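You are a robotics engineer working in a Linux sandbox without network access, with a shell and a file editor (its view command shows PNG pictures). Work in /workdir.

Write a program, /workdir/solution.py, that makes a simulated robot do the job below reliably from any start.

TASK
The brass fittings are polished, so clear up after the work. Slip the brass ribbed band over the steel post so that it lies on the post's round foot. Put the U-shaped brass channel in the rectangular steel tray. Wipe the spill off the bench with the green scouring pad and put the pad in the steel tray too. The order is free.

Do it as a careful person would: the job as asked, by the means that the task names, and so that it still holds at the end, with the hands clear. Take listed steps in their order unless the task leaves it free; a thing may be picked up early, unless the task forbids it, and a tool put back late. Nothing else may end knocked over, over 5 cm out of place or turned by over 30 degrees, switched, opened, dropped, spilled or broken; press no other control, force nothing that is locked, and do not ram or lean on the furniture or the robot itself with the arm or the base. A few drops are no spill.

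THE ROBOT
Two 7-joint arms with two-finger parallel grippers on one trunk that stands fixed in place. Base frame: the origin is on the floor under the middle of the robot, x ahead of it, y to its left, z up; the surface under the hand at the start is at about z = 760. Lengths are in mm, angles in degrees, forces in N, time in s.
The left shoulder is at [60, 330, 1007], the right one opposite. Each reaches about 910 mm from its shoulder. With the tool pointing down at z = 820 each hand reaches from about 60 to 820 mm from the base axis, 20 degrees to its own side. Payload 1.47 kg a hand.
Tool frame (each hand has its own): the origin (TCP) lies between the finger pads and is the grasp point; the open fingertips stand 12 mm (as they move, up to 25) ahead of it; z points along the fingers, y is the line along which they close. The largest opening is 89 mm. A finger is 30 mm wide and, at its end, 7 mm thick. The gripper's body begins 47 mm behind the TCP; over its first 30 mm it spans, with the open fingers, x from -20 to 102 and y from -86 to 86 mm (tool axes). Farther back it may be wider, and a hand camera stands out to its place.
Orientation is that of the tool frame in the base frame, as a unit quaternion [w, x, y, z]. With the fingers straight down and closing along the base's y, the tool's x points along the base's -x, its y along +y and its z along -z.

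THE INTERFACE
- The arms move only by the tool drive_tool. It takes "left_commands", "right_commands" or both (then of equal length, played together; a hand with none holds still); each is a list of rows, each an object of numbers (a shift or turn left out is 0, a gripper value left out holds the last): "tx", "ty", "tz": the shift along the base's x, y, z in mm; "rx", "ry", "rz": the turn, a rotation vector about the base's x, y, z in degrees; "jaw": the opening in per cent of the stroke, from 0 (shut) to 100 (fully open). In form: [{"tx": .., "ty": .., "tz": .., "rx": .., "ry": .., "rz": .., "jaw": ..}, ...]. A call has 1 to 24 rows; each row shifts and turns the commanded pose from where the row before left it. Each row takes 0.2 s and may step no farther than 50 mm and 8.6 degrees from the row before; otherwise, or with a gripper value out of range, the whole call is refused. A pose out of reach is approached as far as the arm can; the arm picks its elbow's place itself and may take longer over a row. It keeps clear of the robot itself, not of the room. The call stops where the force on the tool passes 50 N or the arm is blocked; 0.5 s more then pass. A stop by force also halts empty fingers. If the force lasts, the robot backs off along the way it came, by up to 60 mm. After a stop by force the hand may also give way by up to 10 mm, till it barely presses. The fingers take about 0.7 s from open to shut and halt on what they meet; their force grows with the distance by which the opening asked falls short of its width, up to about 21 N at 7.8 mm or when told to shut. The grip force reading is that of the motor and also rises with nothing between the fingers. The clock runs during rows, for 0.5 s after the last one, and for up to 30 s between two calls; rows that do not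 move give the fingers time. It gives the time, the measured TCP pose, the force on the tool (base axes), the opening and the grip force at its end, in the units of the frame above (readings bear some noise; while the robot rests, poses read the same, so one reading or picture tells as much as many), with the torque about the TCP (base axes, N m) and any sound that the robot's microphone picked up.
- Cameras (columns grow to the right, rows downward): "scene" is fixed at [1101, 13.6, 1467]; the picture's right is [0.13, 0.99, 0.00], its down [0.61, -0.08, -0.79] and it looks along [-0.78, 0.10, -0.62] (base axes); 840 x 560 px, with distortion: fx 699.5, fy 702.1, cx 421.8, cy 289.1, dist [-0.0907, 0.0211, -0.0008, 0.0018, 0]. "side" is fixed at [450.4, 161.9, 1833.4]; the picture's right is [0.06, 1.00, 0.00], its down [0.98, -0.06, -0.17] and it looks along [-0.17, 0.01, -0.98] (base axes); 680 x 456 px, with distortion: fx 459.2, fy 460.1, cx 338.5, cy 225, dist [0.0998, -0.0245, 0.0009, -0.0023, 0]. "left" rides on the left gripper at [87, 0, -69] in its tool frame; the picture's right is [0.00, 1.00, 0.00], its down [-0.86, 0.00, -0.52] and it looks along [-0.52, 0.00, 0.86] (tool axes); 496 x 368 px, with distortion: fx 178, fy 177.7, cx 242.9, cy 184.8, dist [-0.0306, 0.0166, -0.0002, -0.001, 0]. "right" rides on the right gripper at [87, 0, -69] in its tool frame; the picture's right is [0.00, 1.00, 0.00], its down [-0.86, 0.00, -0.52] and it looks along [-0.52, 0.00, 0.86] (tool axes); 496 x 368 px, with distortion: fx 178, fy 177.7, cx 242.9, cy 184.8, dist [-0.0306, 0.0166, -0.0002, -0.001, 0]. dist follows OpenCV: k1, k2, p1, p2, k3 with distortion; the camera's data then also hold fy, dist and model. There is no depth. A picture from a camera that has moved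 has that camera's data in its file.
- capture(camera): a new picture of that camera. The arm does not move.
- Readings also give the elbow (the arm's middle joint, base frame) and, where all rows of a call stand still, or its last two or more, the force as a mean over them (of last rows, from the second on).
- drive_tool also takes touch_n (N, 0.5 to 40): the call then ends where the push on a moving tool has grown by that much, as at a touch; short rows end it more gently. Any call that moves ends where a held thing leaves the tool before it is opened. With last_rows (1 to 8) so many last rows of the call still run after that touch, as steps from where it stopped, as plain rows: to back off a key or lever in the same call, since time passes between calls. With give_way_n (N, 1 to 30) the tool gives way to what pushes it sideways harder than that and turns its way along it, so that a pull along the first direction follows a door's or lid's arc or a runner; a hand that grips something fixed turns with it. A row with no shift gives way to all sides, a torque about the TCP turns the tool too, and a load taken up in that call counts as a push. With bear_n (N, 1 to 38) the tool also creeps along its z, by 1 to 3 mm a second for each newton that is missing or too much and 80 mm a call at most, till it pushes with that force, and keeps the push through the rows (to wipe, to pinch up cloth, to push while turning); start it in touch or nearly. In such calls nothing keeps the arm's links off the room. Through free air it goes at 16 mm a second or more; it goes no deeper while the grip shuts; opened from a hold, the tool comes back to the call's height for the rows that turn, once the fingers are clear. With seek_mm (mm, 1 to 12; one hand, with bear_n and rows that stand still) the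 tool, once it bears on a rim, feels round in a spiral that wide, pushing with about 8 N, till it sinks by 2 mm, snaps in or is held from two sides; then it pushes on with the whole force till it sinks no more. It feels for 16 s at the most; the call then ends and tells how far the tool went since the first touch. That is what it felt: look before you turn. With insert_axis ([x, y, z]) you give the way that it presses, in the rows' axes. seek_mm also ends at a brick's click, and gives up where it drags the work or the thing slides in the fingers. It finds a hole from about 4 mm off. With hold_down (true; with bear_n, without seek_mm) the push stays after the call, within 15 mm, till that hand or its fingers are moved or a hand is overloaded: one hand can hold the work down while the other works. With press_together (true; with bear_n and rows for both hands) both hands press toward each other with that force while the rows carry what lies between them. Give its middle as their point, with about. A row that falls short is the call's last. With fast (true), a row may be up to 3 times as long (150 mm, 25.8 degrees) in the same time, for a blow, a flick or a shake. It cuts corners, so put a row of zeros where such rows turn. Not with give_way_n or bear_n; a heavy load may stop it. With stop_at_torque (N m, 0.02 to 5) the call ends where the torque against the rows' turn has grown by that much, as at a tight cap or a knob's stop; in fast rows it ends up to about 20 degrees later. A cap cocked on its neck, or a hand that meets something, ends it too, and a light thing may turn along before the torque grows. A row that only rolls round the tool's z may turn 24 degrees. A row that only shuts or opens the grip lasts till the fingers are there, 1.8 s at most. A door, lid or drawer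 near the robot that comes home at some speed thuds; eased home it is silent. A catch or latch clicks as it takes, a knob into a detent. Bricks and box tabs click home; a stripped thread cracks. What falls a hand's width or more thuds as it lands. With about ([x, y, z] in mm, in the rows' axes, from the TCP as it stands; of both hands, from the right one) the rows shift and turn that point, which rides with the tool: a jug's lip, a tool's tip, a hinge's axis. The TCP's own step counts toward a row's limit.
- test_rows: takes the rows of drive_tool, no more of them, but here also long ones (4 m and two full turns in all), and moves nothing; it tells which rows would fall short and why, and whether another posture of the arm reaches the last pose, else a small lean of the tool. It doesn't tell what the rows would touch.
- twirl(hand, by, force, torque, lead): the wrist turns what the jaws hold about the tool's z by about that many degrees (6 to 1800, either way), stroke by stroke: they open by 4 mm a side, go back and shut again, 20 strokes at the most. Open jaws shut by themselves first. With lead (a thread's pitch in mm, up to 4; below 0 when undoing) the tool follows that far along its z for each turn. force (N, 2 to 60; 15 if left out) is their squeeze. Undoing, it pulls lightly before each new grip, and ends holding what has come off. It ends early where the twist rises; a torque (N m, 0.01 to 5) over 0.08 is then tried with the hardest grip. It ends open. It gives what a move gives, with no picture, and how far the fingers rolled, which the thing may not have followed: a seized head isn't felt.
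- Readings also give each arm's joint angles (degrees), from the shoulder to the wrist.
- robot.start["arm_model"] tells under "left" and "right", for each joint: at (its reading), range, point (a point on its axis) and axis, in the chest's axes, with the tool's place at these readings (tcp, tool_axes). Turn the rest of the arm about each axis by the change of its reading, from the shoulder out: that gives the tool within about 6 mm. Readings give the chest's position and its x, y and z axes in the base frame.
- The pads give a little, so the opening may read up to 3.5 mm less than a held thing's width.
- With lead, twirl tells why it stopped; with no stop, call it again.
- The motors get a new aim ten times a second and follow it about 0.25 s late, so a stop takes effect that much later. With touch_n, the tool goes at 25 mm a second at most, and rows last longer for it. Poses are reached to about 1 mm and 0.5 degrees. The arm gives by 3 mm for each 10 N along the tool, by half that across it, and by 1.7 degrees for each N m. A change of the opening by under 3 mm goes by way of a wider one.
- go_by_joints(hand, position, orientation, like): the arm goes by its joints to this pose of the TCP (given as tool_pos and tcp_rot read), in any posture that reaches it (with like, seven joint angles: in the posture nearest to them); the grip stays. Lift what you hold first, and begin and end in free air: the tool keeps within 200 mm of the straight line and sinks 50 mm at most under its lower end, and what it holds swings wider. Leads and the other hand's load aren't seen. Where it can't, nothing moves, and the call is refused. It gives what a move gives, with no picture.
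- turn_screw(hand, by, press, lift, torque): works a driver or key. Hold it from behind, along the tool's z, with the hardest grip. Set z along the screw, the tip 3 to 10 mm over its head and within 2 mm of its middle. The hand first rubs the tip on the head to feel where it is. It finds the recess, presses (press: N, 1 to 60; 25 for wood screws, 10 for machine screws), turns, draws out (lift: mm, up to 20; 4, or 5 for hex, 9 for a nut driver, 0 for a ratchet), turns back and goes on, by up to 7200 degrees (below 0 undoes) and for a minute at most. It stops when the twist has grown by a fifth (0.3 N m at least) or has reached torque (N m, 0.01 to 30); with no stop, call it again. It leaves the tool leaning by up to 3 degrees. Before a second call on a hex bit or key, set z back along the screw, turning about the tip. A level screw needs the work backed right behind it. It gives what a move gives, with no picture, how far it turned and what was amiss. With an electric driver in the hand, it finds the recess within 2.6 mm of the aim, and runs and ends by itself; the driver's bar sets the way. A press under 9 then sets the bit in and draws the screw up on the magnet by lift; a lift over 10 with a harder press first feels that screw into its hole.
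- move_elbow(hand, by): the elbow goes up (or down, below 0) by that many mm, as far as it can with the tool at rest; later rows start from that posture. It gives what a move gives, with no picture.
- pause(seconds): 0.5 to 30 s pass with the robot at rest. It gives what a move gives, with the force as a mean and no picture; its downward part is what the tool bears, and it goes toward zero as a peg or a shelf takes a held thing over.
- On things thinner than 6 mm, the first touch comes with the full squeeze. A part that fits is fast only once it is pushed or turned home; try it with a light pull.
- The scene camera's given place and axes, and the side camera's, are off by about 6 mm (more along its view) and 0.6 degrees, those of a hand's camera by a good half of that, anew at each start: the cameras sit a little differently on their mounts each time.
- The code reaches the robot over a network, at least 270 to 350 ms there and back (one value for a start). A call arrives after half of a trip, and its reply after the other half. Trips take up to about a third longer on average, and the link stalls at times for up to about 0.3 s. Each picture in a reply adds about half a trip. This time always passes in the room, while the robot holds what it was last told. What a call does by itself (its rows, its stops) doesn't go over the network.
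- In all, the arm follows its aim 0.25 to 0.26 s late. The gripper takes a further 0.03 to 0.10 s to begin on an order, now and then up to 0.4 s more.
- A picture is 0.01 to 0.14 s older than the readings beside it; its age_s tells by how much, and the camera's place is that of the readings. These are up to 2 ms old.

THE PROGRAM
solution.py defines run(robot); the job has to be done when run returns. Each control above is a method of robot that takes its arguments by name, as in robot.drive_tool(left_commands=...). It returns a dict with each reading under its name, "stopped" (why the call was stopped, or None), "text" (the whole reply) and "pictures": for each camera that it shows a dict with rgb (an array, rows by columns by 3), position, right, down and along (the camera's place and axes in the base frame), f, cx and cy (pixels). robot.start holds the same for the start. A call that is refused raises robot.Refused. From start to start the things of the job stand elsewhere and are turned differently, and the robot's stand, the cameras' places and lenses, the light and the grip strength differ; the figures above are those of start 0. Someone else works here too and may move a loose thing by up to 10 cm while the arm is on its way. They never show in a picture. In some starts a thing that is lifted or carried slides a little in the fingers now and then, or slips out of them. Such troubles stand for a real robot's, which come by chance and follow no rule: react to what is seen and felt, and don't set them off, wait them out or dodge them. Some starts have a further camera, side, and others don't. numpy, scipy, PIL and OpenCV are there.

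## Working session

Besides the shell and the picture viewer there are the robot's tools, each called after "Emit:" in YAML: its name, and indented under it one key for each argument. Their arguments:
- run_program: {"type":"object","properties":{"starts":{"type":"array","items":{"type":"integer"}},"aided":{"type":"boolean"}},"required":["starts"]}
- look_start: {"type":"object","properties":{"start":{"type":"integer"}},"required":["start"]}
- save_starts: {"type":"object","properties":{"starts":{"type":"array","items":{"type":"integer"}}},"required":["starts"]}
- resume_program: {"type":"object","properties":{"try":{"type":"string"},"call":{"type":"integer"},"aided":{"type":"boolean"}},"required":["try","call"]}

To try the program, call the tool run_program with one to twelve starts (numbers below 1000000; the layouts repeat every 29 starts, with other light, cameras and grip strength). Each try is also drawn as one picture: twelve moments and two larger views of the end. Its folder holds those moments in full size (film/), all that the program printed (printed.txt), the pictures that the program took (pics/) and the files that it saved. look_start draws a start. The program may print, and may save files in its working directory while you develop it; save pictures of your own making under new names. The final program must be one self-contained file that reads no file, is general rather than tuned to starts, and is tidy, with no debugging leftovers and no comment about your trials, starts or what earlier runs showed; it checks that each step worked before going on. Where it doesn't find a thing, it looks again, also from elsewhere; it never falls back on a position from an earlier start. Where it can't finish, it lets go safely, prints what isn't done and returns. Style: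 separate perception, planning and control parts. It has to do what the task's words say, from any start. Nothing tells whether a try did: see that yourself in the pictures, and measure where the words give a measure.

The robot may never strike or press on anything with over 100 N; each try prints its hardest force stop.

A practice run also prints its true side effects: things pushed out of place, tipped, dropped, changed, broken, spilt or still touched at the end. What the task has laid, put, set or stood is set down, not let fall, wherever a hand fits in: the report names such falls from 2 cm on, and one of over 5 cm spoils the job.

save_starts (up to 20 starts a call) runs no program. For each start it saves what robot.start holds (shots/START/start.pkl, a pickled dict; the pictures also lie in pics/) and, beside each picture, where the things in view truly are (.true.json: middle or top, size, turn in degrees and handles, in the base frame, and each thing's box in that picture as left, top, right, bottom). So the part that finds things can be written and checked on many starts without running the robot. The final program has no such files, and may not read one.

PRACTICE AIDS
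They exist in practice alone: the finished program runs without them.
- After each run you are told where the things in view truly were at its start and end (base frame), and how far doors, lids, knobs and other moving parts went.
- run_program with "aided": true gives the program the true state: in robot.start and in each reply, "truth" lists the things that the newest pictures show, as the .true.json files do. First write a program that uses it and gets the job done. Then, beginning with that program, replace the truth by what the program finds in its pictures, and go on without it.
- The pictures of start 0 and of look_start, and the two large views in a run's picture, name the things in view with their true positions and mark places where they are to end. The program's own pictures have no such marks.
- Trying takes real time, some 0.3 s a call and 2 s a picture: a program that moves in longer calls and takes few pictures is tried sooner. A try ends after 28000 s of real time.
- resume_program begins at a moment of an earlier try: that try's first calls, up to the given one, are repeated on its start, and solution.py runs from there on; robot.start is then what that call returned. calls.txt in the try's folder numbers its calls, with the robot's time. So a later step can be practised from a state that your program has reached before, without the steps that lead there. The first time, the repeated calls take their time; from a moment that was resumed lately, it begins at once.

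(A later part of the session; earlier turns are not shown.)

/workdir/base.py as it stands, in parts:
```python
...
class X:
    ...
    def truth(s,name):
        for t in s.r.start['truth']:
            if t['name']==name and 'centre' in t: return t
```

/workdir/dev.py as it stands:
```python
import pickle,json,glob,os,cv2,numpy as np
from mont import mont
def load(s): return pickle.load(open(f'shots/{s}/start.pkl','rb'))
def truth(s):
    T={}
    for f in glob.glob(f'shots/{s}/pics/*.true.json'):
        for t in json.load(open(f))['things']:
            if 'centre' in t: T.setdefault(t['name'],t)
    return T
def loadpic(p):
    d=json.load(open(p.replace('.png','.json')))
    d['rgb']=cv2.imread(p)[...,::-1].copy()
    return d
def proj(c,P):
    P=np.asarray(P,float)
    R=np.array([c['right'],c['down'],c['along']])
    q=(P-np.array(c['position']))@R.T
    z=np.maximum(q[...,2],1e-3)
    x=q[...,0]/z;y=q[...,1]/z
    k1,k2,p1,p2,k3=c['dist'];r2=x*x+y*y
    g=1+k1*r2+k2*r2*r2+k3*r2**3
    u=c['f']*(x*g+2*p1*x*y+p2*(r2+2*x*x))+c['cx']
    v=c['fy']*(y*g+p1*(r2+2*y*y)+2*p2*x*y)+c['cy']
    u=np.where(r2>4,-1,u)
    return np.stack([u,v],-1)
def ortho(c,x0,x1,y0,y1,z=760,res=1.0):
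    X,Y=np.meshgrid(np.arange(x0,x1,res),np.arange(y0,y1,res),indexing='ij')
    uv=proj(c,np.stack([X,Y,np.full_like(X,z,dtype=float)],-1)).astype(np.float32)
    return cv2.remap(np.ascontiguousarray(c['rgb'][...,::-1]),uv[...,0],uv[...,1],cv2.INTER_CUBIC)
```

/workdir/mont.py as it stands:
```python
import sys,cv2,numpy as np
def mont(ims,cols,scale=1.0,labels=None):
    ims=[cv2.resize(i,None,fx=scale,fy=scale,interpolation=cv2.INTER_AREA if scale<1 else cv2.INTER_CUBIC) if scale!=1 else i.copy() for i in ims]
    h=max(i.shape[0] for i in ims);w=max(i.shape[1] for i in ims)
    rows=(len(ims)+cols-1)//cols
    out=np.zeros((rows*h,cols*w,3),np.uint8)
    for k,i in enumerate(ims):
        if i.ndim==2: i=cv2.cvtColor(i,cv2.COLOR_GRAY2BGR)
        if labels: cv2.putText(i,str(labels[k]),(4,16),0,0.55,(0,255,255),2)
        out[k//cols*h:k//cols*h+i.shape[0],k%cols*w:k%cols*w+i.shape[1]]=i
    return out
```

```bash
cd /workdir; mkdir -p src; cat > src/a_common.py <<'E'
"""Clear up after polishing: channel into the tray, band onto the post, wipe, pad into the tray.

Lengths are in mm and angles in degrees; places are in the robot's base frame.
The file has three parts: perception, planning and control.
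"""
import itertools
from dataclasses import dataclass, replace

import cv2
import numpy as np
from scipy import ndimage, optimize
from scipy.spatial.transform import Rotation

# ======================================================================================
# Sizes of the things
# ======================================================================================

BENCH_Z = 760.0
POST_RADIUS, POST_BORE, POST_HEIGHT = 19.0, 17.0, 166.0
FOOT_RADIUS, FOOT_HEIGHT = 50.0, 6.0
BAND_RADIUS, BAND_HEIGHT = 41.0, 29.0
CHANNEL_LENGTH, CHANNEL_WIDTH, CHANNEL_TALL, CHANNEL_LOW, CHANNEL_SHEET = 80.0, 60.0, 40.0, 12.0, 2.0
TRAY_LENGTH, TRAY_WIDTH, TRAY_HEIGHT, TRAY_FLOOR = 260.0, 180.0, 40.0, 4.0
PAD_LENGTH, PAD_WIDTH, PAD_THICKNESS = 100.0, 70.0, 7.0
FULL_OPENING = 89.0


def heading(yaw):
    """The level unit vector that points along yaw."""
    return np.array([np.cos(np.radians(yaw)), np.sin(np.radians(yaw)), 0.0])


def turn(axes, angles):
    return Rotation.from_euler(axes, angles, degrees=True).as_matrix()


def box_corners(low, high):
    return np.array(list(itertools.product(*zip(low, high))), float)


def flat_distance(a, b):
    return float(np.hypot(a[0] - b[0], a[1] - b[1]))


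def fingertip_reach(opening):
    """How far the fingertips stand ahead of the TCP; they swing forward as they close."""
    return 25.0 - 13.0 * (opening / FULL_OPENING) ** 3

E
cat > src/b_view.py <<'E'

# ======================================================================================
# Perception
# ======================================================================================

class Grid:
    """A level raster over the bench; rows run along x and columns along y."""

    def __init__(self, low, high, step):
        self.low, self.step = np.array(low[:2], float), float(step)
        self.x, self.y = np.meshgrid(np.arange(low[0], high[0], step), np.arange(low[1], high[1], step),
                                     indexing="ij")
        self.shape = self.x.shape

    @classmethod
    def around(cls, centre, reach, step):
        centre = np.asarray(centre[:2], float)
        return cls(centre - reach, centre + reach, step)

    def points(self, z):
        return np.stack([self.x, self.y, np.full(self.shape, float(z))], -1)

    def place(self, cell):
        return self.low + self.step * np.asarray(cell, float)

    def distance(self, point):
        return np.hypot(self.x - point[0], self.y - point[1])

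    def sample(self, image, points):
        cells = (np.asarray(points)[..., :2] - self.low) / self.step
        return ndimage.map_coordinates(image, np.moveaxis(cells, -1, 0), order=1, mode="nearest")


WORK_AREA = ((180.0, -460.0), (900.0, 800.0))


class Camera:
    """A lens with its place; a correction is a shift and a turn along the camera's own axes."""

    def __init__(self, picture, correction=np.zeros(6)):
        given = Rotation.from_matrix(np.array([picture[k] for k in ("right", "down", "along")]).T)
        self.origin = np.asarray(picture["position"], float) + given.apply(correction[:3])
        self.axes = (given * Rotation.from_rotvec(correction[3:], degrees=True)).as_matrix()
        self.focal = np.array([picture["f"], picture.get("fy", picture["f"])], float)
        self.centre = np.array([picture["cx"], picture["cy"]], float)
        self.distortion = np.asarray(picture.get("dist", np.zeros(5)), float)

    def project(self, points):
        """Pixels (column, row) of points; those far outside the view land outside the picture."""
        local = (np.asarray(points, float) - self.origin) @ self.axes
        x, y = np.moveaxis(local[..., :2] / np.maximum(local[..., 2:], 1.0), -1, 0)
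        k1, k2, p1, p2, k3 = self.distortion
        r2 = np.minimum(x * x + y * y, 3.5)
        gain = 1 + r2 * (k1 + r2 * (k2 + r2 * k3))
        bent = np.stack([x * gain + 2 * p1 * x * y + p2 * (r2 + 2 * x * x),
                         y * gain + p1 * (r2 + 2 * y * y) + 2 * p2 * x * y], -1)
        return np.clip(bent * self.focal + self.centre, -3000, 3000)

    def on_plane(self, pixels, z):
        """Where the rays through the pixels meet the level plane at height z."""
        matrix = np.array([[self.focal[0], 0, self.centre[0]], [0, self.focal[1], self.centre[1]], [0, 0, 1]])
        ideal = cv2.undistortPoints(np.asarray(pixels, float).reshape(-1, 1, 2), matrix, self.distortion)[:, 0]
        rays = np.c_[ideal, np.ones(len(ideal))] @ self.axes.T
        return self.origin + rays * ((z - self.origin[2]) / np.minimum(rays[:, 2], -1e-3))[:, None]

    def pixel_size(self, points):
        """The length that one pixel covers on a level surface at these points."""
        rays = np.asarray(points, float) - self.origin
        length = np.linalg.norm(rays, axis=-1)
        depth = np.maximum(rays @ self.axes[:, 2], 1.0)
        return depth / self.focal[0] * np.sqrt(depth / np.maximum(-rays[..., 2], 1.0)) * (length / depth) ** 0.25


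class View(Camera):
    """A picture, with its colours expressed relative to the bench so that light and tint drop out."""

    def __init__(self, name, picture, correction=np.zeros(6), hand=None):
        super().__init__(picture, correction)
        self.name, self.picture, self.hand = name, picture, hand
        rgb = np.asarray(picture["rgb"], np.float32)[..., :3]
        self.valid = self._unobstructed(rgb.shape[:2])
        self.log = np.log(rgb + 6.0)
        self.log -= self._bench_colour()
        self.light = self.log.mean(axis=2)
        self.red = self.log[..., 0] - self.log[..., 1]
        self.blue = self.log[..., 2] - self.log[..., 1]
        self.dark = rgb.max(axis=2) < 28

    def corrected(self, correction):
        return View(self.name, self.picture, correction, self.hand)

    def _unobstructed(self, shape):
        """All of the picture but the gripper that carries the camera."""
        mask = np.ones(shape, np.uint8)
        if self.hand is not None:
            position, axes, opening = self.hand
            half, tip = opening / 2, fingertip_reach(opening)
            parts = [box_corners((-20, -60, -60), (22, 60, -46))]
            for side in (np.array([1, 1, 1]), np.array([1, -1, 1])):
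                parts.append(side * box_corners((-15, half, -30), (15, half + 9, tip)))
                parts.append(side * np.r_[box_corners((-15, half, -25), (15, half + 18, tip - 22)),
                                          box_corners((-15, 15, -60), (15, 52 + 0.75 * half, -48 + tip / 2))])
            for part in parts:
                outline = cv2.convexHull(self.project(position + part @ axes.T).astype(np.int32))
                cv2.fillConvexPoly(mask, outline, 0)
            body_row = self.project(position + axes @ np.array([22.0, 0.0, -46.0]))[1]
            mask[int(body_row):] = 0
            mask = cv2.erode(mask, np.ones((7, 7), np.uint8))
        return mask.astype(np.float32)

    def _bench_colour(self):
        """The commonest colour on the part of the work area that is in view."""
        points = Grid((300, -400), (700, 620), 8).points(BENCH_Z)
        weight = self.read(self.valid, points) / self.pixel_size(points) ** 2
        colours = self.read(self.log, points)[weight > 0]
        weight = weight[weight > 0]
        if len(weight) < 50:
            return np.median(self.log[self.valid > 0], axis=0)
        tints = np.c_[colours[:, 0] - colours[:, 1], colours[:, 2] - colours[:, 1]]
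        weight = weight * np.clip(tints[:, 0] - tints[:, 1], 0.02, 0.3) * (colours.mean(axis=1) > 4.0)
        weight += 1e-9
        counts, reds, blues = np.histogram2d(*tints.T, bins=100, range=[(-0.4, 0.6), (-0.8, 0.2)], weights=weight)
        peak = np.unravel_index(ndimage.gaussian_filter(counts, 2).argmax(), counts.shape)
        near = np.linalg.norm(tints - [reds[peak[0]], blues[peak[1]]], axis=1) < 0.05
        return np.median(colours[near] if near.any() else colours, axis=0)

    def read(self, image, points):
        """The image's values at a two-dimensional array of points; zero outside the picture."""
        pixels = self.project(points).astype(np.float32)
        return cv2.remap(image, pixels[..., 0], pixels[..., 1], cv2.INTER_LINEAR)

    def seen(self, points, coarsest=4.0):
        return (self.read(self.valid, points) > 0.99) & (self.pixel_size(points) < coarsest)

    def brass(self):
        """How surely each pixel is brass, from 0 to 1."""
        yellow = -self.blue - 1.2 * np.maximum(self.red - 0.06, 0) - 2.0 * np.maximum(-self.red - 0.22, 0)
        return np.clip((yellow - 0.10) / 0.16, 0, 1) * self.valid

    def green(self):
        """How surely each pixel is the scouring pad's green, from 0 to 1."""
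        return np.clip((-self.red - 0.30) / 0.25, 0, 1) * (self.blue < 0.12) * self.valid


def texture_matches(first, second, grid, reach):
    """Pixels of the two views that show the same patches of the bench."""
    points = grid.points(BENCH_Z)
    textures, seen = [], []
    for view in (first, second):
        flat = view.read(view.light, points)
        textures.append(np.tanh(12 * (cv2.GaussianBlur(flat, (0, 0), 0.8) - cv2.GaussianBlur(flat, (0, 0), 5))))
        seen.append(view.seen(points, 2.8))
    half, slack = 14, int(reach / grid.step)
    inside = ndimage.minimum_filter(seen[0] & seen[1], 2 * half + 5)
    pairs = []
    for i in range(half + slack, grid.shape[0] - half - slack, 20):
        for j in range(half + slack, grid.shape[1] - half - slack, 20):
            if not inside[i, j]:
                continue
            patch = textures[0][i - half:i + half + 1, j - half:j + half + 1]
            window = textures[1][i - half - slack:i + half + slack + 1, j - half - slack:j + half + slack + 1]
            score = cv2.matchTemplate(window, patch, cv2.TM_CCOEFF_NORMED)
            a, b = np.unravel_index(score.argmax(), score.shape)
            if score[a, b] < 0.55 or not (0 < a < 2 * slack and 0 < b < 2 * slack):
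                continue
            lines = np.array([score[a - 1:a + 2, b], score[a, b - 1:b + 2]])
            curvature = 2 * lines[:, 1] - lines[:, 0] - lines[:, 2]
            if curvature.min() > 0.02:
                shift = np.array([a, b]) - slack + (lines[:, 2] - lines[:, 0]) / (2 * curvature)
                pairs.append([[*grid.place((i, j)), BENCH_Z], [*grid.place(shift + (i, j)), BENCH_Z]])
    pairs = np.array(pairs).reshape(-1, 2, 3)
    return first.project(pairs[:, 0]), second.project(pairs[:, 1])


def calibrate(views):
    """Corrections for the cameras' mounts that make all the views agree on the bench's texture."""
    names = sorted({view.name for view in views})
    doubt = np.array([[3.5] * 3 + [0.35] * 3 if name == "left" else [8.0] * 3 + [0.6] * 3 for name in names])
    grid = Grid(*WORK_AREA, 1.5)
    found = np.zeros((len(names), 6))
    for reach, tolerance in ((36, 3.0), (9, 0.6)):
        views = [view.corrected(found[names.index(view.name)]) for view in views]
        links = [(i, j, *texture_matches(views[i], views[j], grid, reach))
                 for i, j in itertools.combinations(range(len(views)), 2)]
        links = [link for link in links if len(link[2])]

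        def misfit(values):
            values = values.reshape(-1, 6)
            cameras = [Camera(view.picture, values[names.index(view.name)]) for view in views]
            gaps = [(cameras[i].on_plane(a, BENCH_Z) - cameras[j].on_plane(b, BENCH_Z))[:, :2].ravel()
                    for i, j, a, b in links]
            return np.concatenate(gaps + [tolerance * (values / doubt).ravel()])

        found = optimize.least_squares(misfit, found.ravel(), loss="cauchy", f_scale=tolerance,
                                       x_scale=doubt.ravel(), max_nfev=40).x.reshape(-1, 6)
    return dict(zip(names, found))

E
cat > pdev.py <<'E'
import sys,time,glob,pickle,json,os
from mont import mont
exec(open('src/a_common.py').read()+''.join(open(f).read() for f in sorted(glob.glob('src/[bc]_*.py'))))
np.set_printoptions(precision=2,suppress=True,linewidth=160)
import dev
def handpose(pic,opening=89):
    A=np.array([pic['right'],pic['down'],pic['along']]).T
    B=np.array([[0,1,0],[-0.856,0,-0.517],[-0.517,0,0.856]]).T
    R=Rotation.from_matrix(A@B.T).as_matrix()
    return np.array(pic['position'])-R@[86.8,0,-69.6],R,opening
def getviews(run,opening=89):
    V={}
    for f in sorted(glob.glob(f'runs/{run}/cap_*.pkl')):
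        r=pickle.load(open(f,'rb'));n,p=list(r['pictures'].items())[0]
        V[os.path.basename(f)[7:-4]]=View(n,p,hand=handpose(p,opening) if n=='left' else None)
    return V
def bgr(v): return np.ascontiguousarray(v.picture['rgb'][...,::-1])
def calibrated(s):
    V=getviews(f'006_start{s}')
    f=f'viz/cal{s}.pkl'
    if not os.path.exists(f): pickle.dump(calibrate([V[k] for k in V if k[-2]=='s']),open(f,'wb'))
    c=pickle.load(open(f,'rb'))
    return {k:v.corrected(c[v.name]) for k,v in V.items()}
STARTS=[1,2,4,5,14,16]
E
cat > t1.py <<'E'
from pdev import *
for s in STARTS:
    V=getviews(f'006_start{s}')
    t=time.time();c=calibrate([V[k] for k in V if k[-2]=='s']);print(s,c,time.time()-t)
    c2=calibrate([V[k] for k in V if k.startswith('left') and k not in('left_s1','left_s2','left_s4')]);print('   ',c2)
    g=Grid(*WORK_AREA,1.5);a=V['left_s2'].corrected(c['left']);
    for k in ('left_s5','scene_s5','left_band'):
        b=V[k].corrected(c[V[k].name]);p,q=texture_matches(a,b,g,9);d=(a.on_plane(p,760)-b.on_plane(q,760))[:,:2]
        print('     ',k,len(d),np.median(d,0),np.median(np.abs(d),0))
ims=[]
for k,v in V.items():
    if v.name=='left' and len(ims)<9:
        im=bgr(v);im[v.valid==0]//=2;im[v.valid==0,2]+=60
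        ims+=[im,(255*np.dstack([0*v.valid,v.green(),v.brass()])).astype(np.uint8),np.clip(128+500*np.dstack([v.blue,0*v.red,v.red]),0,255).astype(np.uint8)]
cv2.imwrite('viz/a.png',mont(ims,3))
E
python3 t1.py
```

```text
1 {'left': array([-0.2 , -0.98, -2.43, -0.32,  0.36, -0.16]), 'scene': array([ 1.51, -2.89, -3.39, -0.64,  0.15,  0.48])} 21.793015241622925
    {'left': array([ 0.15, -0.76, -2.44, -0.24,  0.35, -0.2 ])}
      left_s5 85 [ 0.02 -0.18] [0.14 0.2 ]
      scene_s5 123 [ 0.23 -0.06] [0.23 0.18]
      left_band 35 [-0.42  0.17] [0.44 0.2 ]
2 {'left': array([ 1.51, -3.44, -2.71,  0.27,  0.07, -0.03]), 'scene': array([-4.96,  5.69,  1.13, -0.16,  0.3 , -0.47])} 19.41472053527832
    {'left': array([ 0.78, -3.26, -2.67,  0.31,  0.13,  0.  ])}
      left_s5 86 [0.21 0.19] [0.21 0.24]
      scene_s5 104 [0.1 0.3] [0.2  0.45]
      left_band 85 [ 0.1  -0.08] [0.28 0.31]
4 {'left': array([ 2.08, -4.72,  4.22, -0.17,  0.48,  0.01]), 'scene': array([ 2.15, -0.09, -4.94,  0.06, -0.13,  0.53])} 19.233227491378784
    {'left': array([ 2.11, -4.31,  4.44, -0.07,  0.48, -0.01])}
      left_s5 96 [0.02 0.02] [0.16 0.12]
      scene_s5 123 [0.03 0.02] [0.19 0.13]
      left_band 71 [-0.05  0.21] [0.23 0.34]
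5 {'left': array([ 0.29,  1.55,  1.37, -0.08, -0.18,  0.49]), 'scene': array([ 1.08, -0.48,  5.22, -0.29, -0.66, -0.5 ])} 20.890365839004517
    {'left': array([ 0.03,  1.3 ,  1.54, -0.06, -0.14,  0.49])}
      left_s5 107 [-0.06  0.02] [0.17 0.22]
      scene_s5 119 [-0.01  0.01] [0.27 0.35]
      left_band 73 [-0.45  0.61] [0.49 0.61]
14 {'left': array([ 1.83,  0.05,  3.04,  0.09, -0.12, -0.36]), 'scene': array([3.12, 5.94, 2.48, 0.43, 0.09, 0.41])} 20.717243909835815
    {'left': array([ 1.86,  0.51,  3.54,  0.26, -0.14, -0.38])}
      left_s5 90 [0.2  0.16] [0.22 0.2 ]
      scene_s5 62 [0.26 0.2 ] [0.35 0.57]
      left_band 55 [-0.25  1.01] [0.32 1.01]
16 {'left': array([ 1.28, -1.41, -1.67,  0.07,  0.11,  0.27]), 'scene': array([ 8.38,  3.56, -7.34, -0.11,  0.23,  0.06])} 22.565802574157715
    {'left': array([ 1.5 , -1.79, -2.11, -0.01,  0.08,  0.26])}
      left_s5 97 [-0.21 -0.02] [0.29 0.13]
      scene_s5 139 [-0.03 -0.11] [0.23 0.2 ]
      left_band 23 [ 0.04 -0.67] [0.14 0.7 ]
```

View /workdir/viz/a.png

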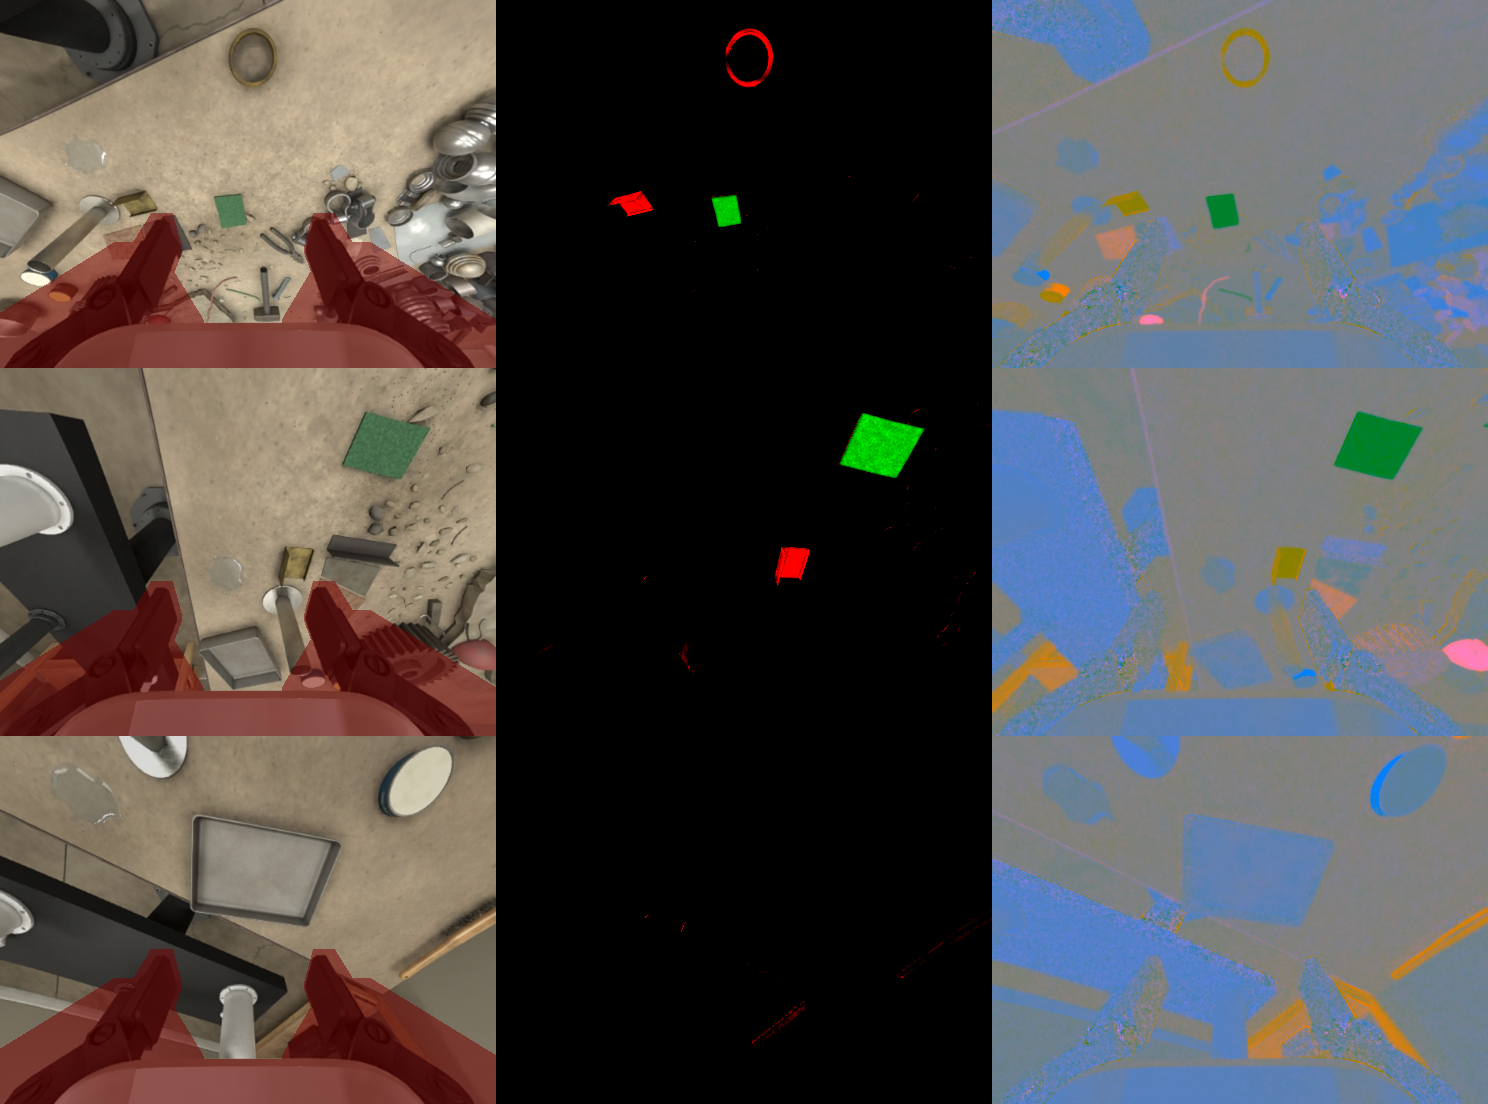

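```bash
cd /workdir; python3 - <<'E'
s=open('src/b_view.py').read()
s=s.replace('''box_corners((-15, 15, -60), (15, 52 + 0.75 * half, -48 + tip / 2))])''','''box_corners((-10, 15, -60), (10, 42 + half, -56 + tip))])''')
s=s.replace("parts.append(side * np.r_[box_corners((-15, half, -25), (15, half + 18, tip - 22)),","parts.append(side * np.r_[box_corners((-15, half, tip - 40), (15, half + 17, tip - 28)),")
a=s.index('def texture_matches');b=s.index('    half, slack = 14')
s=s[:a]+'''def bench_texture(view, grid):
    """The view's fine detail laid out on the grid, and where the view shows it sharply."""
    points = grid.points(BENCH_Z)
    flat = view.read(view.light, points)
    detail = cv2.GaussianBlur(flat, (0, 0), 0.8) - cv2.GaussianBlur(flat, (0, 0), 5)
    return np.tanh(12 * detail), view.seen(points, 2.8)


def texture_matches(first, second, grid, reach):
    """Pairs of places at which two textures show the same patch of the bench."""
    textures, seen = zip(first, second)
'''+s[b:]
s=s.replace('''    pairs = np.array(pairs).reshape(-1, 2, 3)
    return first.project(pairs[:, 0]), second.project(pairs[:, 1])
''','''    return np.array(pairs).reshape(-1, 2, 3)
''')
s=s.replace('''        links = [(i, j, *texture_matches(views[i], views[j], grid, reach))
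                 for i, j in itertools.combinations(range(len(views)), 2)]
        links = [link for link in links if len(link[2])]
''','''        textures = [bench_texture(view, grid) for view in views]
        links = []
        for i, j in itertools.combinations(range(len(views)), 2):
            pairs = texture_matches(textures[i], textures[j], grid, reach)
            if len(pairs):
                links.append((i, j, views[i].project(pairs[:, 0]), views[j].project(pairs[:, 1])))
''')
s=s.replace("x_scale=doubt.ravel(), max_nfev=40)","x_scale=doubt.ravel(), ftol=1e-4, max_nfev=25)")
open('src/b_view.py','w').write(s)
E
cat > src/c_find.py <<'E'

@dataclass
class Thing:
    """Where a thing's middle is, how it is turned, and how well the pictures agree with that."""
    position: np.ndarray
    axes: np.ndarray
    score: float

    @property
    def yaw(self):
        return float(np.degrees(np.arctan2(self.axes[1, 0], self.axes[0, 0])))

    def carry(self, points):
        return self.position + np.asarray(points, float) @ self.axes.T


def view_weights(views, points):
    return np.array([view.seen(points) / np.maximum(view.pixel_size(points), 1.2) ** 2 for view in views])


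def fuse(views, grid, z, image_of):
    """The mean of one kind of image over the views, laid out on the level plane at height z."""
    points = grid.points(z)
    weights = view_weights(views, points)
    layers = np.array([view.read(image_of(view), points) for view in views])
    return ((weights * layers).sum(axis=0) / (weights.sum(axis=0) + 0.02)).astype(np.float32)


def edge_field(views, grid, z):
    """Edges at height z as complex numbers: the size is their strength, the angle twice their normal's."""
    points = grid.points(z)
    weights = view_weights(views, points)
    field = np.zeros(grid.shape, complex)
    for view, weight in zip(views, weights):
        squares = 0
        for image, gain in ((view.light, 1.0), (view.blue, 2.0)):
            flat = cv2.GaussianBlur(view.read(image, points), (0, 0), 0.8)
            along_x, along_y = np.gradient(flat * gain, grid.step)
            squares = squares + (along_x + 1j * along_y) ** 2
        field += ndimage.minimum_filter(weight, 5) * squares / (np.abs(squares) + 0.025 ** 2)
    return field / (weights.sum(axis=0) + 0.02)


def circle_outline(radius):
    angles = np.linspace(0, 2 * np.pi, 90, endpoint=False)
    return radius * np.c_[np.cos(angles), np.sin(angles)], angles


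def tray_outline(yaw):
    """Points on the straight parts of the tray's rim, with the directions of their normals."""
    points, normals = [], []
    for side, (out, along) in enumerate([(TRAY_LENGTH, TRAY_WIDTH), (TRAY_WIDTH, TRAY_LENGTH)] * 2):
        for offset in np.arange(-along / 2 + 15, along / 2 - 14, 3.0):
            points.append((out / 2 - 1.5) * heading(yaw + 90 * side) + offset * heading(yaw + 90 * side + 90))
            normals.append(np.radians(yaw + 90 * side))
    return np.array(points)[:, :2], np.array(normals)


def outline_score(field, grid, centre, outline):
    points, normals = outline
    return float(np.mean((grid.sample(field, centre + points) * np.exp(-2j * normals)).real))


def outline_scores(field, grid, outline):
    """outline_score for every cell of the grid as the centre."""
    points, normals = outline
    cells = np.round(points / grid.step).astype(int)
    half = np.abs(cells).max()
    kernel = np.zeros((2 * half + 1,) * 2, complex)
    np.add.at(kernel, tuple((cells + half).T), np.exp(2j * normals) / len(normals))
    return sum(cv2.filter2D(part(field).astype(np.float32), -1, part(kernel).astype(np.float32),
                            borderType=cv2.BORDER_CONSTANT) for part in (np.real, np.imag))


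def climb(score, start, steps):
    """The parameters near start with the highest score, and that score."""
    start, steps = np.asarray(start, float), np.asarray(steps, float)
    result = optimize.minimize(lambda u: -score(start + steps * u), np.zeros(len(start)), method="Nelder-Mead",
                               options=dict(initial_simplex=np.r_[np.zeros((1, len(start))), np.eye(len(start))],
                                            xatol=0.04, fatol=1e-3, maxfev=70 * len(start)))
    return start + steps * result.x, -float(result.fun)


def search_grid(near, reach, step):
    return Grid(*WORK_AREA, step) if near is None else Grid.around(near, reach, step)


def steel(view):
    return np.clip(view.blue - view.red - 0.08, 0, 0.12) / 0.12 * (view.light > -1.3).astype(np.float32)


def find_post(views, near=None):
    """The post, by the rim of its foot and the mouth of its tube; the position is the foot's top."""
    rings = ((BENCH_Z + FOOT_HEIGHT - 1, circle_outline(FOOT_RADIUS)),
             (BENCH_Z + POST_HEIGHT, circle_outline(POST_BORE + 0.5)))
    grid = search_grid(near, 190, 2.5)
    foot, mouth = (outline_scores(edge_field(views, grid, z), grid, outline) for z, outline in rings)
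    scores = foot + 0.7 * ndimage.maximum_filter(mouth, 3)
    guess = grid.place(np.unravel_index(scores.argmax(), grid.shape))
    grid = Grid.around(guess, 66, 1.0)
    fields = [ndimage.gaussian_filter(edge_field(views, grid, z), 1.0) for z, _ in rings]
    centre, score = climb(lambda c: np.mean([outline_score(field, grid, c, outline)
                                             for field, (_, outline) in zip(fields, rings)]), guess, (2, 2))
    return Thing(np.r_[centre, BENCH_Z + FOOT_HEIGHT], np.eye(3), score)


def find_tray(views, near=None):
    """The tray, by its rim and its grey; the position is the middle of its floor."""
    grid = search_grid(near, 290, 2.5)
    field = ndimage.gaussian_filter(edge_field(views, grid, BENCH_Z + TRAY_HEIGHT), 1.0)
    grey = ndimage.uniform_filter(fuse(views, grid, BENCH_Z + TRAY_HEIGHT, steel), int(150 / grid.step))
    yaws = np.arange(0, 180, 2.5)
    scores = np.array([outline_scores(field, grid, tray_outline(yaw)) for yaw in yaws]) * np.clip(2 * grey, 0, 1)
    best = np.unravel_index(scores.argmax(), scores.shape)
    pose, score = climb(lambda p: outline_score(field, grid, p[:2], tray_outline(p[2])),
                        [*grid.place(best[1:]), yaws[best[0]]], (2, 2, 1))
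    return Thing(np.r_[pose[:2], BENCH_Z + TRAY_FLOOR], turn("z", pose[2]), min(score, 1.5 * scores[best]))


def band_parts():
    """The ribbed band as convex pieces around its middle."""
    profile = np.array([(33.5, -14.5), (38.0, -10.0), (39.0, -6.0), (39.0, 6.0), (38.0, 10.0), (33.5, 14.5),
                        (32.5, 14.5), (32.5, -14.5)])
    spokes = [np.outer(profile[:, 0], heading(yaw)) + np.outer(profile[:, 1], (0, 0, 1)) for yaw in range(0, 361, 15)]
    return np.array([np.r_[a, b] for a, b in zip(spokes, spokes[1:])])


def channel_parts():
    """The channel's floor, tall wall and low wall, around the middle of its bounding box."""
    x, y, z = CHANNEL_LENGTH / 2, CHANNEL_WIDTH / 2, CHANNEL_TALL / 2
    return np.array([box_corners((-x, -y, -z), (x, y, CHANNEL_SHEET - z)),
                     box_corners((-x, y - CHANNEL_SHEET, -z), (x, y, z)),
                     box_corners((-x, -y, -z), (x, CHANNEL_SHEET - y, CHANNEL_LOW - z))])


SHAPES = {"band": band_parts(), "channel": channel_parts()}
CHANNEL_SLOPE = np.degrees(np.arctan2(CHANNEL_TALL - CHANNEL_LOW, CHANNEL_WIDTH - CHANNEL_SHEET))
RESTING_TURNS = {"band": [np.eye(3), turn("x", 90)],
                 "channel": [np.eye(3), turn("x", -90), turn("x", 180 - CHANNEL_SLOPE), turn("y", 90), turn("y", -90)]}


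def post_outline(view, post):
    """The tube's outline in the picture."""
    ring = np.c_[circle_outline(POST_RADIUS + 1.5)[0][::6], np.zeros(15)] + post.position
    heights = np.linspace(0, POST_HEIGHT - FOOT_HEIGHT, 9)
    points = np.concatenate([ring + (0, 0, height) for height in heights])
    points = points[(points - view.origin) @ view.axes[:, 2] > 15]
    return cv2.convexHull(view.project(points).astype(np.int32)) if len(points) else None


class Silhouette:
    """The brass that some views show around one place, for comparing with a shape's outline."""

    def __init__(self, views, centre, post=None, reach=62):
        self.windows = []
        for view in views:
            size = view.valid.shape[::-1]
            pixels = view.project(centre + box_corners((-reach, -reach, -25), (reach, reach, 35)))
            low = np.clip(pixels.min(axis=0), 0, size).astype(int)
            high = np.clip(pixels.max(axis=0), 0, size).astype(int)
            if (high - low).min() < 12:
                continue
            valid = view.valid.copy()
            if post is not None and (outline := post_outline(view, post)) is not None:
                cv2.fillConvexPoly(valid, outline, 0)
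            crop = np.s_[low[1]:high[1], low[0]:high[0]]
            self.windows.append((view, low, (view.brass() * valid)[crop], valid[crop]))

    def overlap(self, parts):
        """How well the parts' outline matches the brass, from 0 to 1."""
        shared = total = 0.0
        for view, low, brass, valid in self.windows:
            drawn = np.zeros((3 * brass.shape[0], 3 * brass.shape[1]), np.uint8)
            for corners in np.round(((view.project(parts) - low) * 3 + 1) * 8).astype(np.int32):
                cv2.fillConvexPoly(drawn, cv2.convexHull(corners), 255, shift=3)
            drawn = cv2.resize(drawn, brass.shape[::-1], interpolation=cv2.INTER_AREA).astype(np.float32)
            drawn = cv2.GaussianBlur(drawn, (5, 5), 0.8) * valid / 255
            shared += float((drawn * brass).sum())
            total += float((drawn * drawn).sum() + (brass * brass).sum())
        return 2 * shared / (total + 20)


def resting(kind, rest, x, y, yaw, floor):
    axes = turn("z", yaw) @ rest
    return Thing(np.array([x, y, floor - (SHAPES[kind] @ axes[2]).min()]), axes, 0.0)


def fit_resting(kind, rest, silhouette, centre, floor):
    """The best place and turn for a brass thing that rests in one given way."""
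    def score(pose):
        return silhouette.overlap(resting(kind, rest, *pose, floor).carry(SHAPES[kind]))

    if kind == "band" and rest[2, 2] > 0.9:
        pose, best = climb(lambda p: score([*p, 0]), centre[:2], (5, 5))
        return replace(resting(kind, rest, *pose, 0, floor), score=best)
    yaws = sorted(range(0, 360, 20), key=lambda yaw: -score([*centre[:2], yaw]))
    starts = [yaws[0], yaws[0] + 180, next(yaw for yaw in yaws if 40 < (yaw - yaws[0]) % 180 < 140)]
    pose, _ = max((climb(score, [*centre[:2], yaw], (8, 8, 12)) for yaw in starts), key=lambda fit: fit[1])
    pose, best = climb(score, pose, (2, 2, 3))
    return replace(resting(kind, rest, *pose, floor), score=best)


def best_views(views, centre, count):
    """The views that show a place best; a hand's views come first as no arm can hide the place in them."""
    points = Grid.around(centre, 50, 10).points(BENCH_Z + 15)
    merit = [weight.mean() * (1.0 if view.hand is not None else 0.05)
             for view, weight in zip(views, view_weights(views, points))]
    return [views[i] for i in np.argsort(merit)[::-1][:count] if merit[i] > 0.25 * max(merit)]


def inside_tray(tray, points, margin=0.0):
    local = (np.asarray(points, float) - tray.position) @ tray.axes
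    return (np.abs(local[..., 0]) < TRAY_LENGTH / 2 - margin) & (np.abs(local[..., 1]) < TRAY_WIDTH / 2 - margin)


def floor_height(point, post, tray):
    """The height of what a thing at this place lies on."""
    if tray is not None and inside_tray(tray, np.r_[point[:2], 0]):
        return BENCH_Z + TRAY_FLOOR
    if post is not None and flat_distance(point, post.position) < FOOT_RADIUS:
        return BENCH_Z + FOOT_HEIGHT
    return BENCH_Z


def find_brass(kind, views, post, tray, near=None):
    """The band or the channel: the patch of brass whose outline suits it best, and suits it better than the other."""
    grid = search_grid(near, 190, 3.0)
    disc = (Grid.around((0, 0), 46.5, 3.0).distance((-1.5, -1.5)) < 45).astype(np.float32)
    area = cv2.filter2D(fuse(views, grid, BENCH_Z + 12, View.brass), -1, disc * grid.step ** 2,
                        borderType=cv2.BORDER_CONSTANT)
    area = cv2.GaussianBlur(area, (0, 0), 3)
    peaks = np.argwhere((area == ndimage.maximum_filter(area, 19)) & (area > 300))
    other = "band" if kind == "channel" else "channel"
    best = Thing(np.zeros(3), np.eye(3), 0.0)
    for cell in sorted(peaks, key=lambda cell: -area[tuple(cell)])[:4]:
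        centre = np.r_[grid.place(cell), BENCH_Z + 15]
        floor = floor_height(centre, post, tray)
        silhouette = Silhouette(best_views(views, centre, 3), centre, post)
        fit, rival = (fit_resting(k, RESTING_TURNS[k][0], silhouette, centre, floor) for k in (kind, other))
        if max(fit.score, rival.score) < 0.9:
            tipped = max((fit_resting(kind, rest, silhouette, centre, floor) for rest in RESTING_TURNS[kind][1:]),
                         key=lambda thing: thing.score)
            fit = tipped if tipped.score > fit.score + 0.025 else fit
        if fit.score > max(rival.score, best.score):
            best = fit
    return best


def find_pad(views, near=None):
    """The pad: its middle and the direction of its long side; the score is the share of it that shows."""
    grid = search_grid(near, 190, 1.5)
    green = fuse(views, grid, BENCH_Z + PAD_THICKNESS, View.green)
    mask = ndimage.binary_opening(ndimage.binary_closing(green > 0.4, iterations=2), iterations=4)
    labels, count = ndimage.label(mask)
    if not count:
        return Thing(np.zeros(3), np.eye(3), 0.0)
    cells = np.argwhere(labels == 1 + np.argmax(np.bincount(labels.ravel())[1:]))
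    corners = cv2.boxPoints(cv2.minAreaRect(cells.astype(np.float32)))
    long_side = max(corners[1] - corners[0], corners[2] - corners[1], key=np.linalg.norm)
    yaw = np.degrees(np.arctan2(long_side[1], long_side[0]))
    share = len(cells) * grid.step ** 2 / (PAD_LENGTH * PAD_WIDTH)
    return Thing(np.r_[grid.place(cells.mean(axis=0)), BENCH_Z + PAD_THICKNESS / 2], turn("z", yaw),
                 min(share, 1 / share))

E
cat > t2.py <<'E'
from pdev import *
def err(t,T,mod=360):
    return f"{(t.position-T['centre'])[:2]} {((t.yaw-T.get('yaw',-11.5)+mod/2)%mod-mod/2) if mod else 0:.1f} up{t.axes[2,2]:.1f} s={t.score:.2f}"
for s in STARTS:
    V=calibrated(s);T=dev.truth(s);S=[V[k] for k in V if k[-2]=='s']
    t=time.time();post=find_post(S);t1=time.time();tray=find_tray(S);t2=time.time()
    print(s,'post',err(post,T['ring post'],0),'tray',err(tray,T['steel tray'],180),f'{t1-t:.1f} {t2-t1:.1f}')
    for kind,n,k in (('band','brass ribbed band','left_band'),('channel','brass channel','left_chan')):
        t=time.time();b=find_brass(kind,S,post,tray);t1=time.time();c=find_brass(kind,[V[k]],post,tray,b.position)
        print('   ',kind,err(b,T[n],360*(kind!='band')),'| close',err(c,T[n],360*(kind!='band')),f'{t1-t:.1f} {time.time()-t1:.1f}')
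    p=find_pad(S);print('    pad',err(p,T['scouring pad'],180),err(find_pad([V['left_pad']],p.position),T['scouring pad'],180))
E
python3 t2.py
```

```text
1 post [-0.45  1.  ] 0.0 up1.0 s=0.71 tray [-0.05  3.1 ] 0.3 up1.0 s=0.58 2.1 9.3
    band [ 0.45 -0.43] 0.0 up1.0 s=0.80 | close [0.46 0.1 ] 0.0 up1.0 s=0.72 2.6 1.0
    channel [1.22 0.2 ] -0.8 up1.0 s=0.96 | close [ 0.92 -0.9 ] 0.4 up1.0 s=0.95 4.2 2.9
    pad [ 0.35 -0.36] -0.6 up1.0 s=0.92 [1.4  0.01] -1.7 up1.0 s=0.95
2 post [ 0.5  -0.27] 0.0 up1.0 s=0.77 tray [3.06 1.56] -0.4 up1.0 s=0.64 2.0 9.2
    band [ 0.42 -0.59] 0.0 up1.0 s=0.75 | close [ 0.59 -0.06] 0.0 up1.0 s=0.75 2.5 0.8
    channel [ 0.8 -0.1] -0.7 up1.0 s=0.97 | close [ 1.21 -0.05] -1.0 up1.0 s=0.97 3.8 1.4
    pad [ 0.31 -1.07] 0.2 up1.0 s=0.92 [2.01 0.12] -0.8 up1.0 s=0.95
4 post [0.56 0.16] 0.0 up1.0 s=0.72 tray [0.34 3.14] -0.6 up1.0 s=0.52 2.7 6.6
    band [ 0.78 -0.7 ] 0.0 up1.0 s=0.77 | close [ 0.83 -0.33] 0.0 up1.0 s=0.75 1.4 0.9
    channel [ 0.45 -0.26] 1.4 up1.0 s=0.95 | close [ 1.29 -0.86] -0.1 up1.0 s=0.96 3.9 2.4
    pad [ 1.57 -1.19] -1.0 up1.0 s=0.93 [ 1.77 -0.2 ] -1.0 up1.0 s=0.94
5 post [-0.11  0.02] 0.0 up1.0 s=0.72 tray [1.1  0.05] 0.2 up1.0 s=0.60 2.0 9.7
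    band [0.28 0.13] 0.0 up1.0 s=0.81 | close [-122.23 -164.59] 0.0 up1.0 s=0.96 2.7 1.2
    channel [0.19 0.65] 0.9 up1.0 s=0.97 | close [14.13 -4.3 ] -91.0 up1.0 s=0.96 3.9 0.3
    pad [ 0.21 -0.64] -0.8 up1.0 s=0.90 [ 1.43 -0.03] -0.4 up1.0 s=0.94
14 post [ 0.17 -1.13] 0.0 up1.0 s=0.72 tray [ 1.63 -1.57] -0.3 up1.0 s=0.60 1.5 7.4
    band [ 0.27 -1.1 ] 0.0 up1.0 s=0.77 | close [ 0.72 -1.14] 0.0 up1.0 s=0.76 1.5 0.5
    channel [-0.32 -0.67] -0.9 up1.0 s=0.95 | close [ 0.06 -1.62] -0.5 up1.0 s=0.95 2.1 0.1
    pad [ 0.12 -2.12] 0.2 up1.0 s=0.91 [ 1.41 -0.25] -0.5 up1.0 s=0.93
16 post [0.49 0.76] 0.0 up1.0 s=0.72 tray [2.39 3.51] -0.3 up1.0 s=0.57 1.4 6.2
    band [0.33 0.33] 0.0 up1.0 s=0.82 | close [ 0.49 -0.19] 0.0 up1.0 s=0.80 1.5 0.5
    channel [0.19 0.46] 0.3 up1.0 s=0.97 | close [ 0.51 -0.12] 0.2 up1.0 s=0.97 2.1 0.1
    pad [ 0.3  -0.45] 0.2 up1.0 s=0.92 [1.4 0.2] -0.5 up1.0 s=0.93
```

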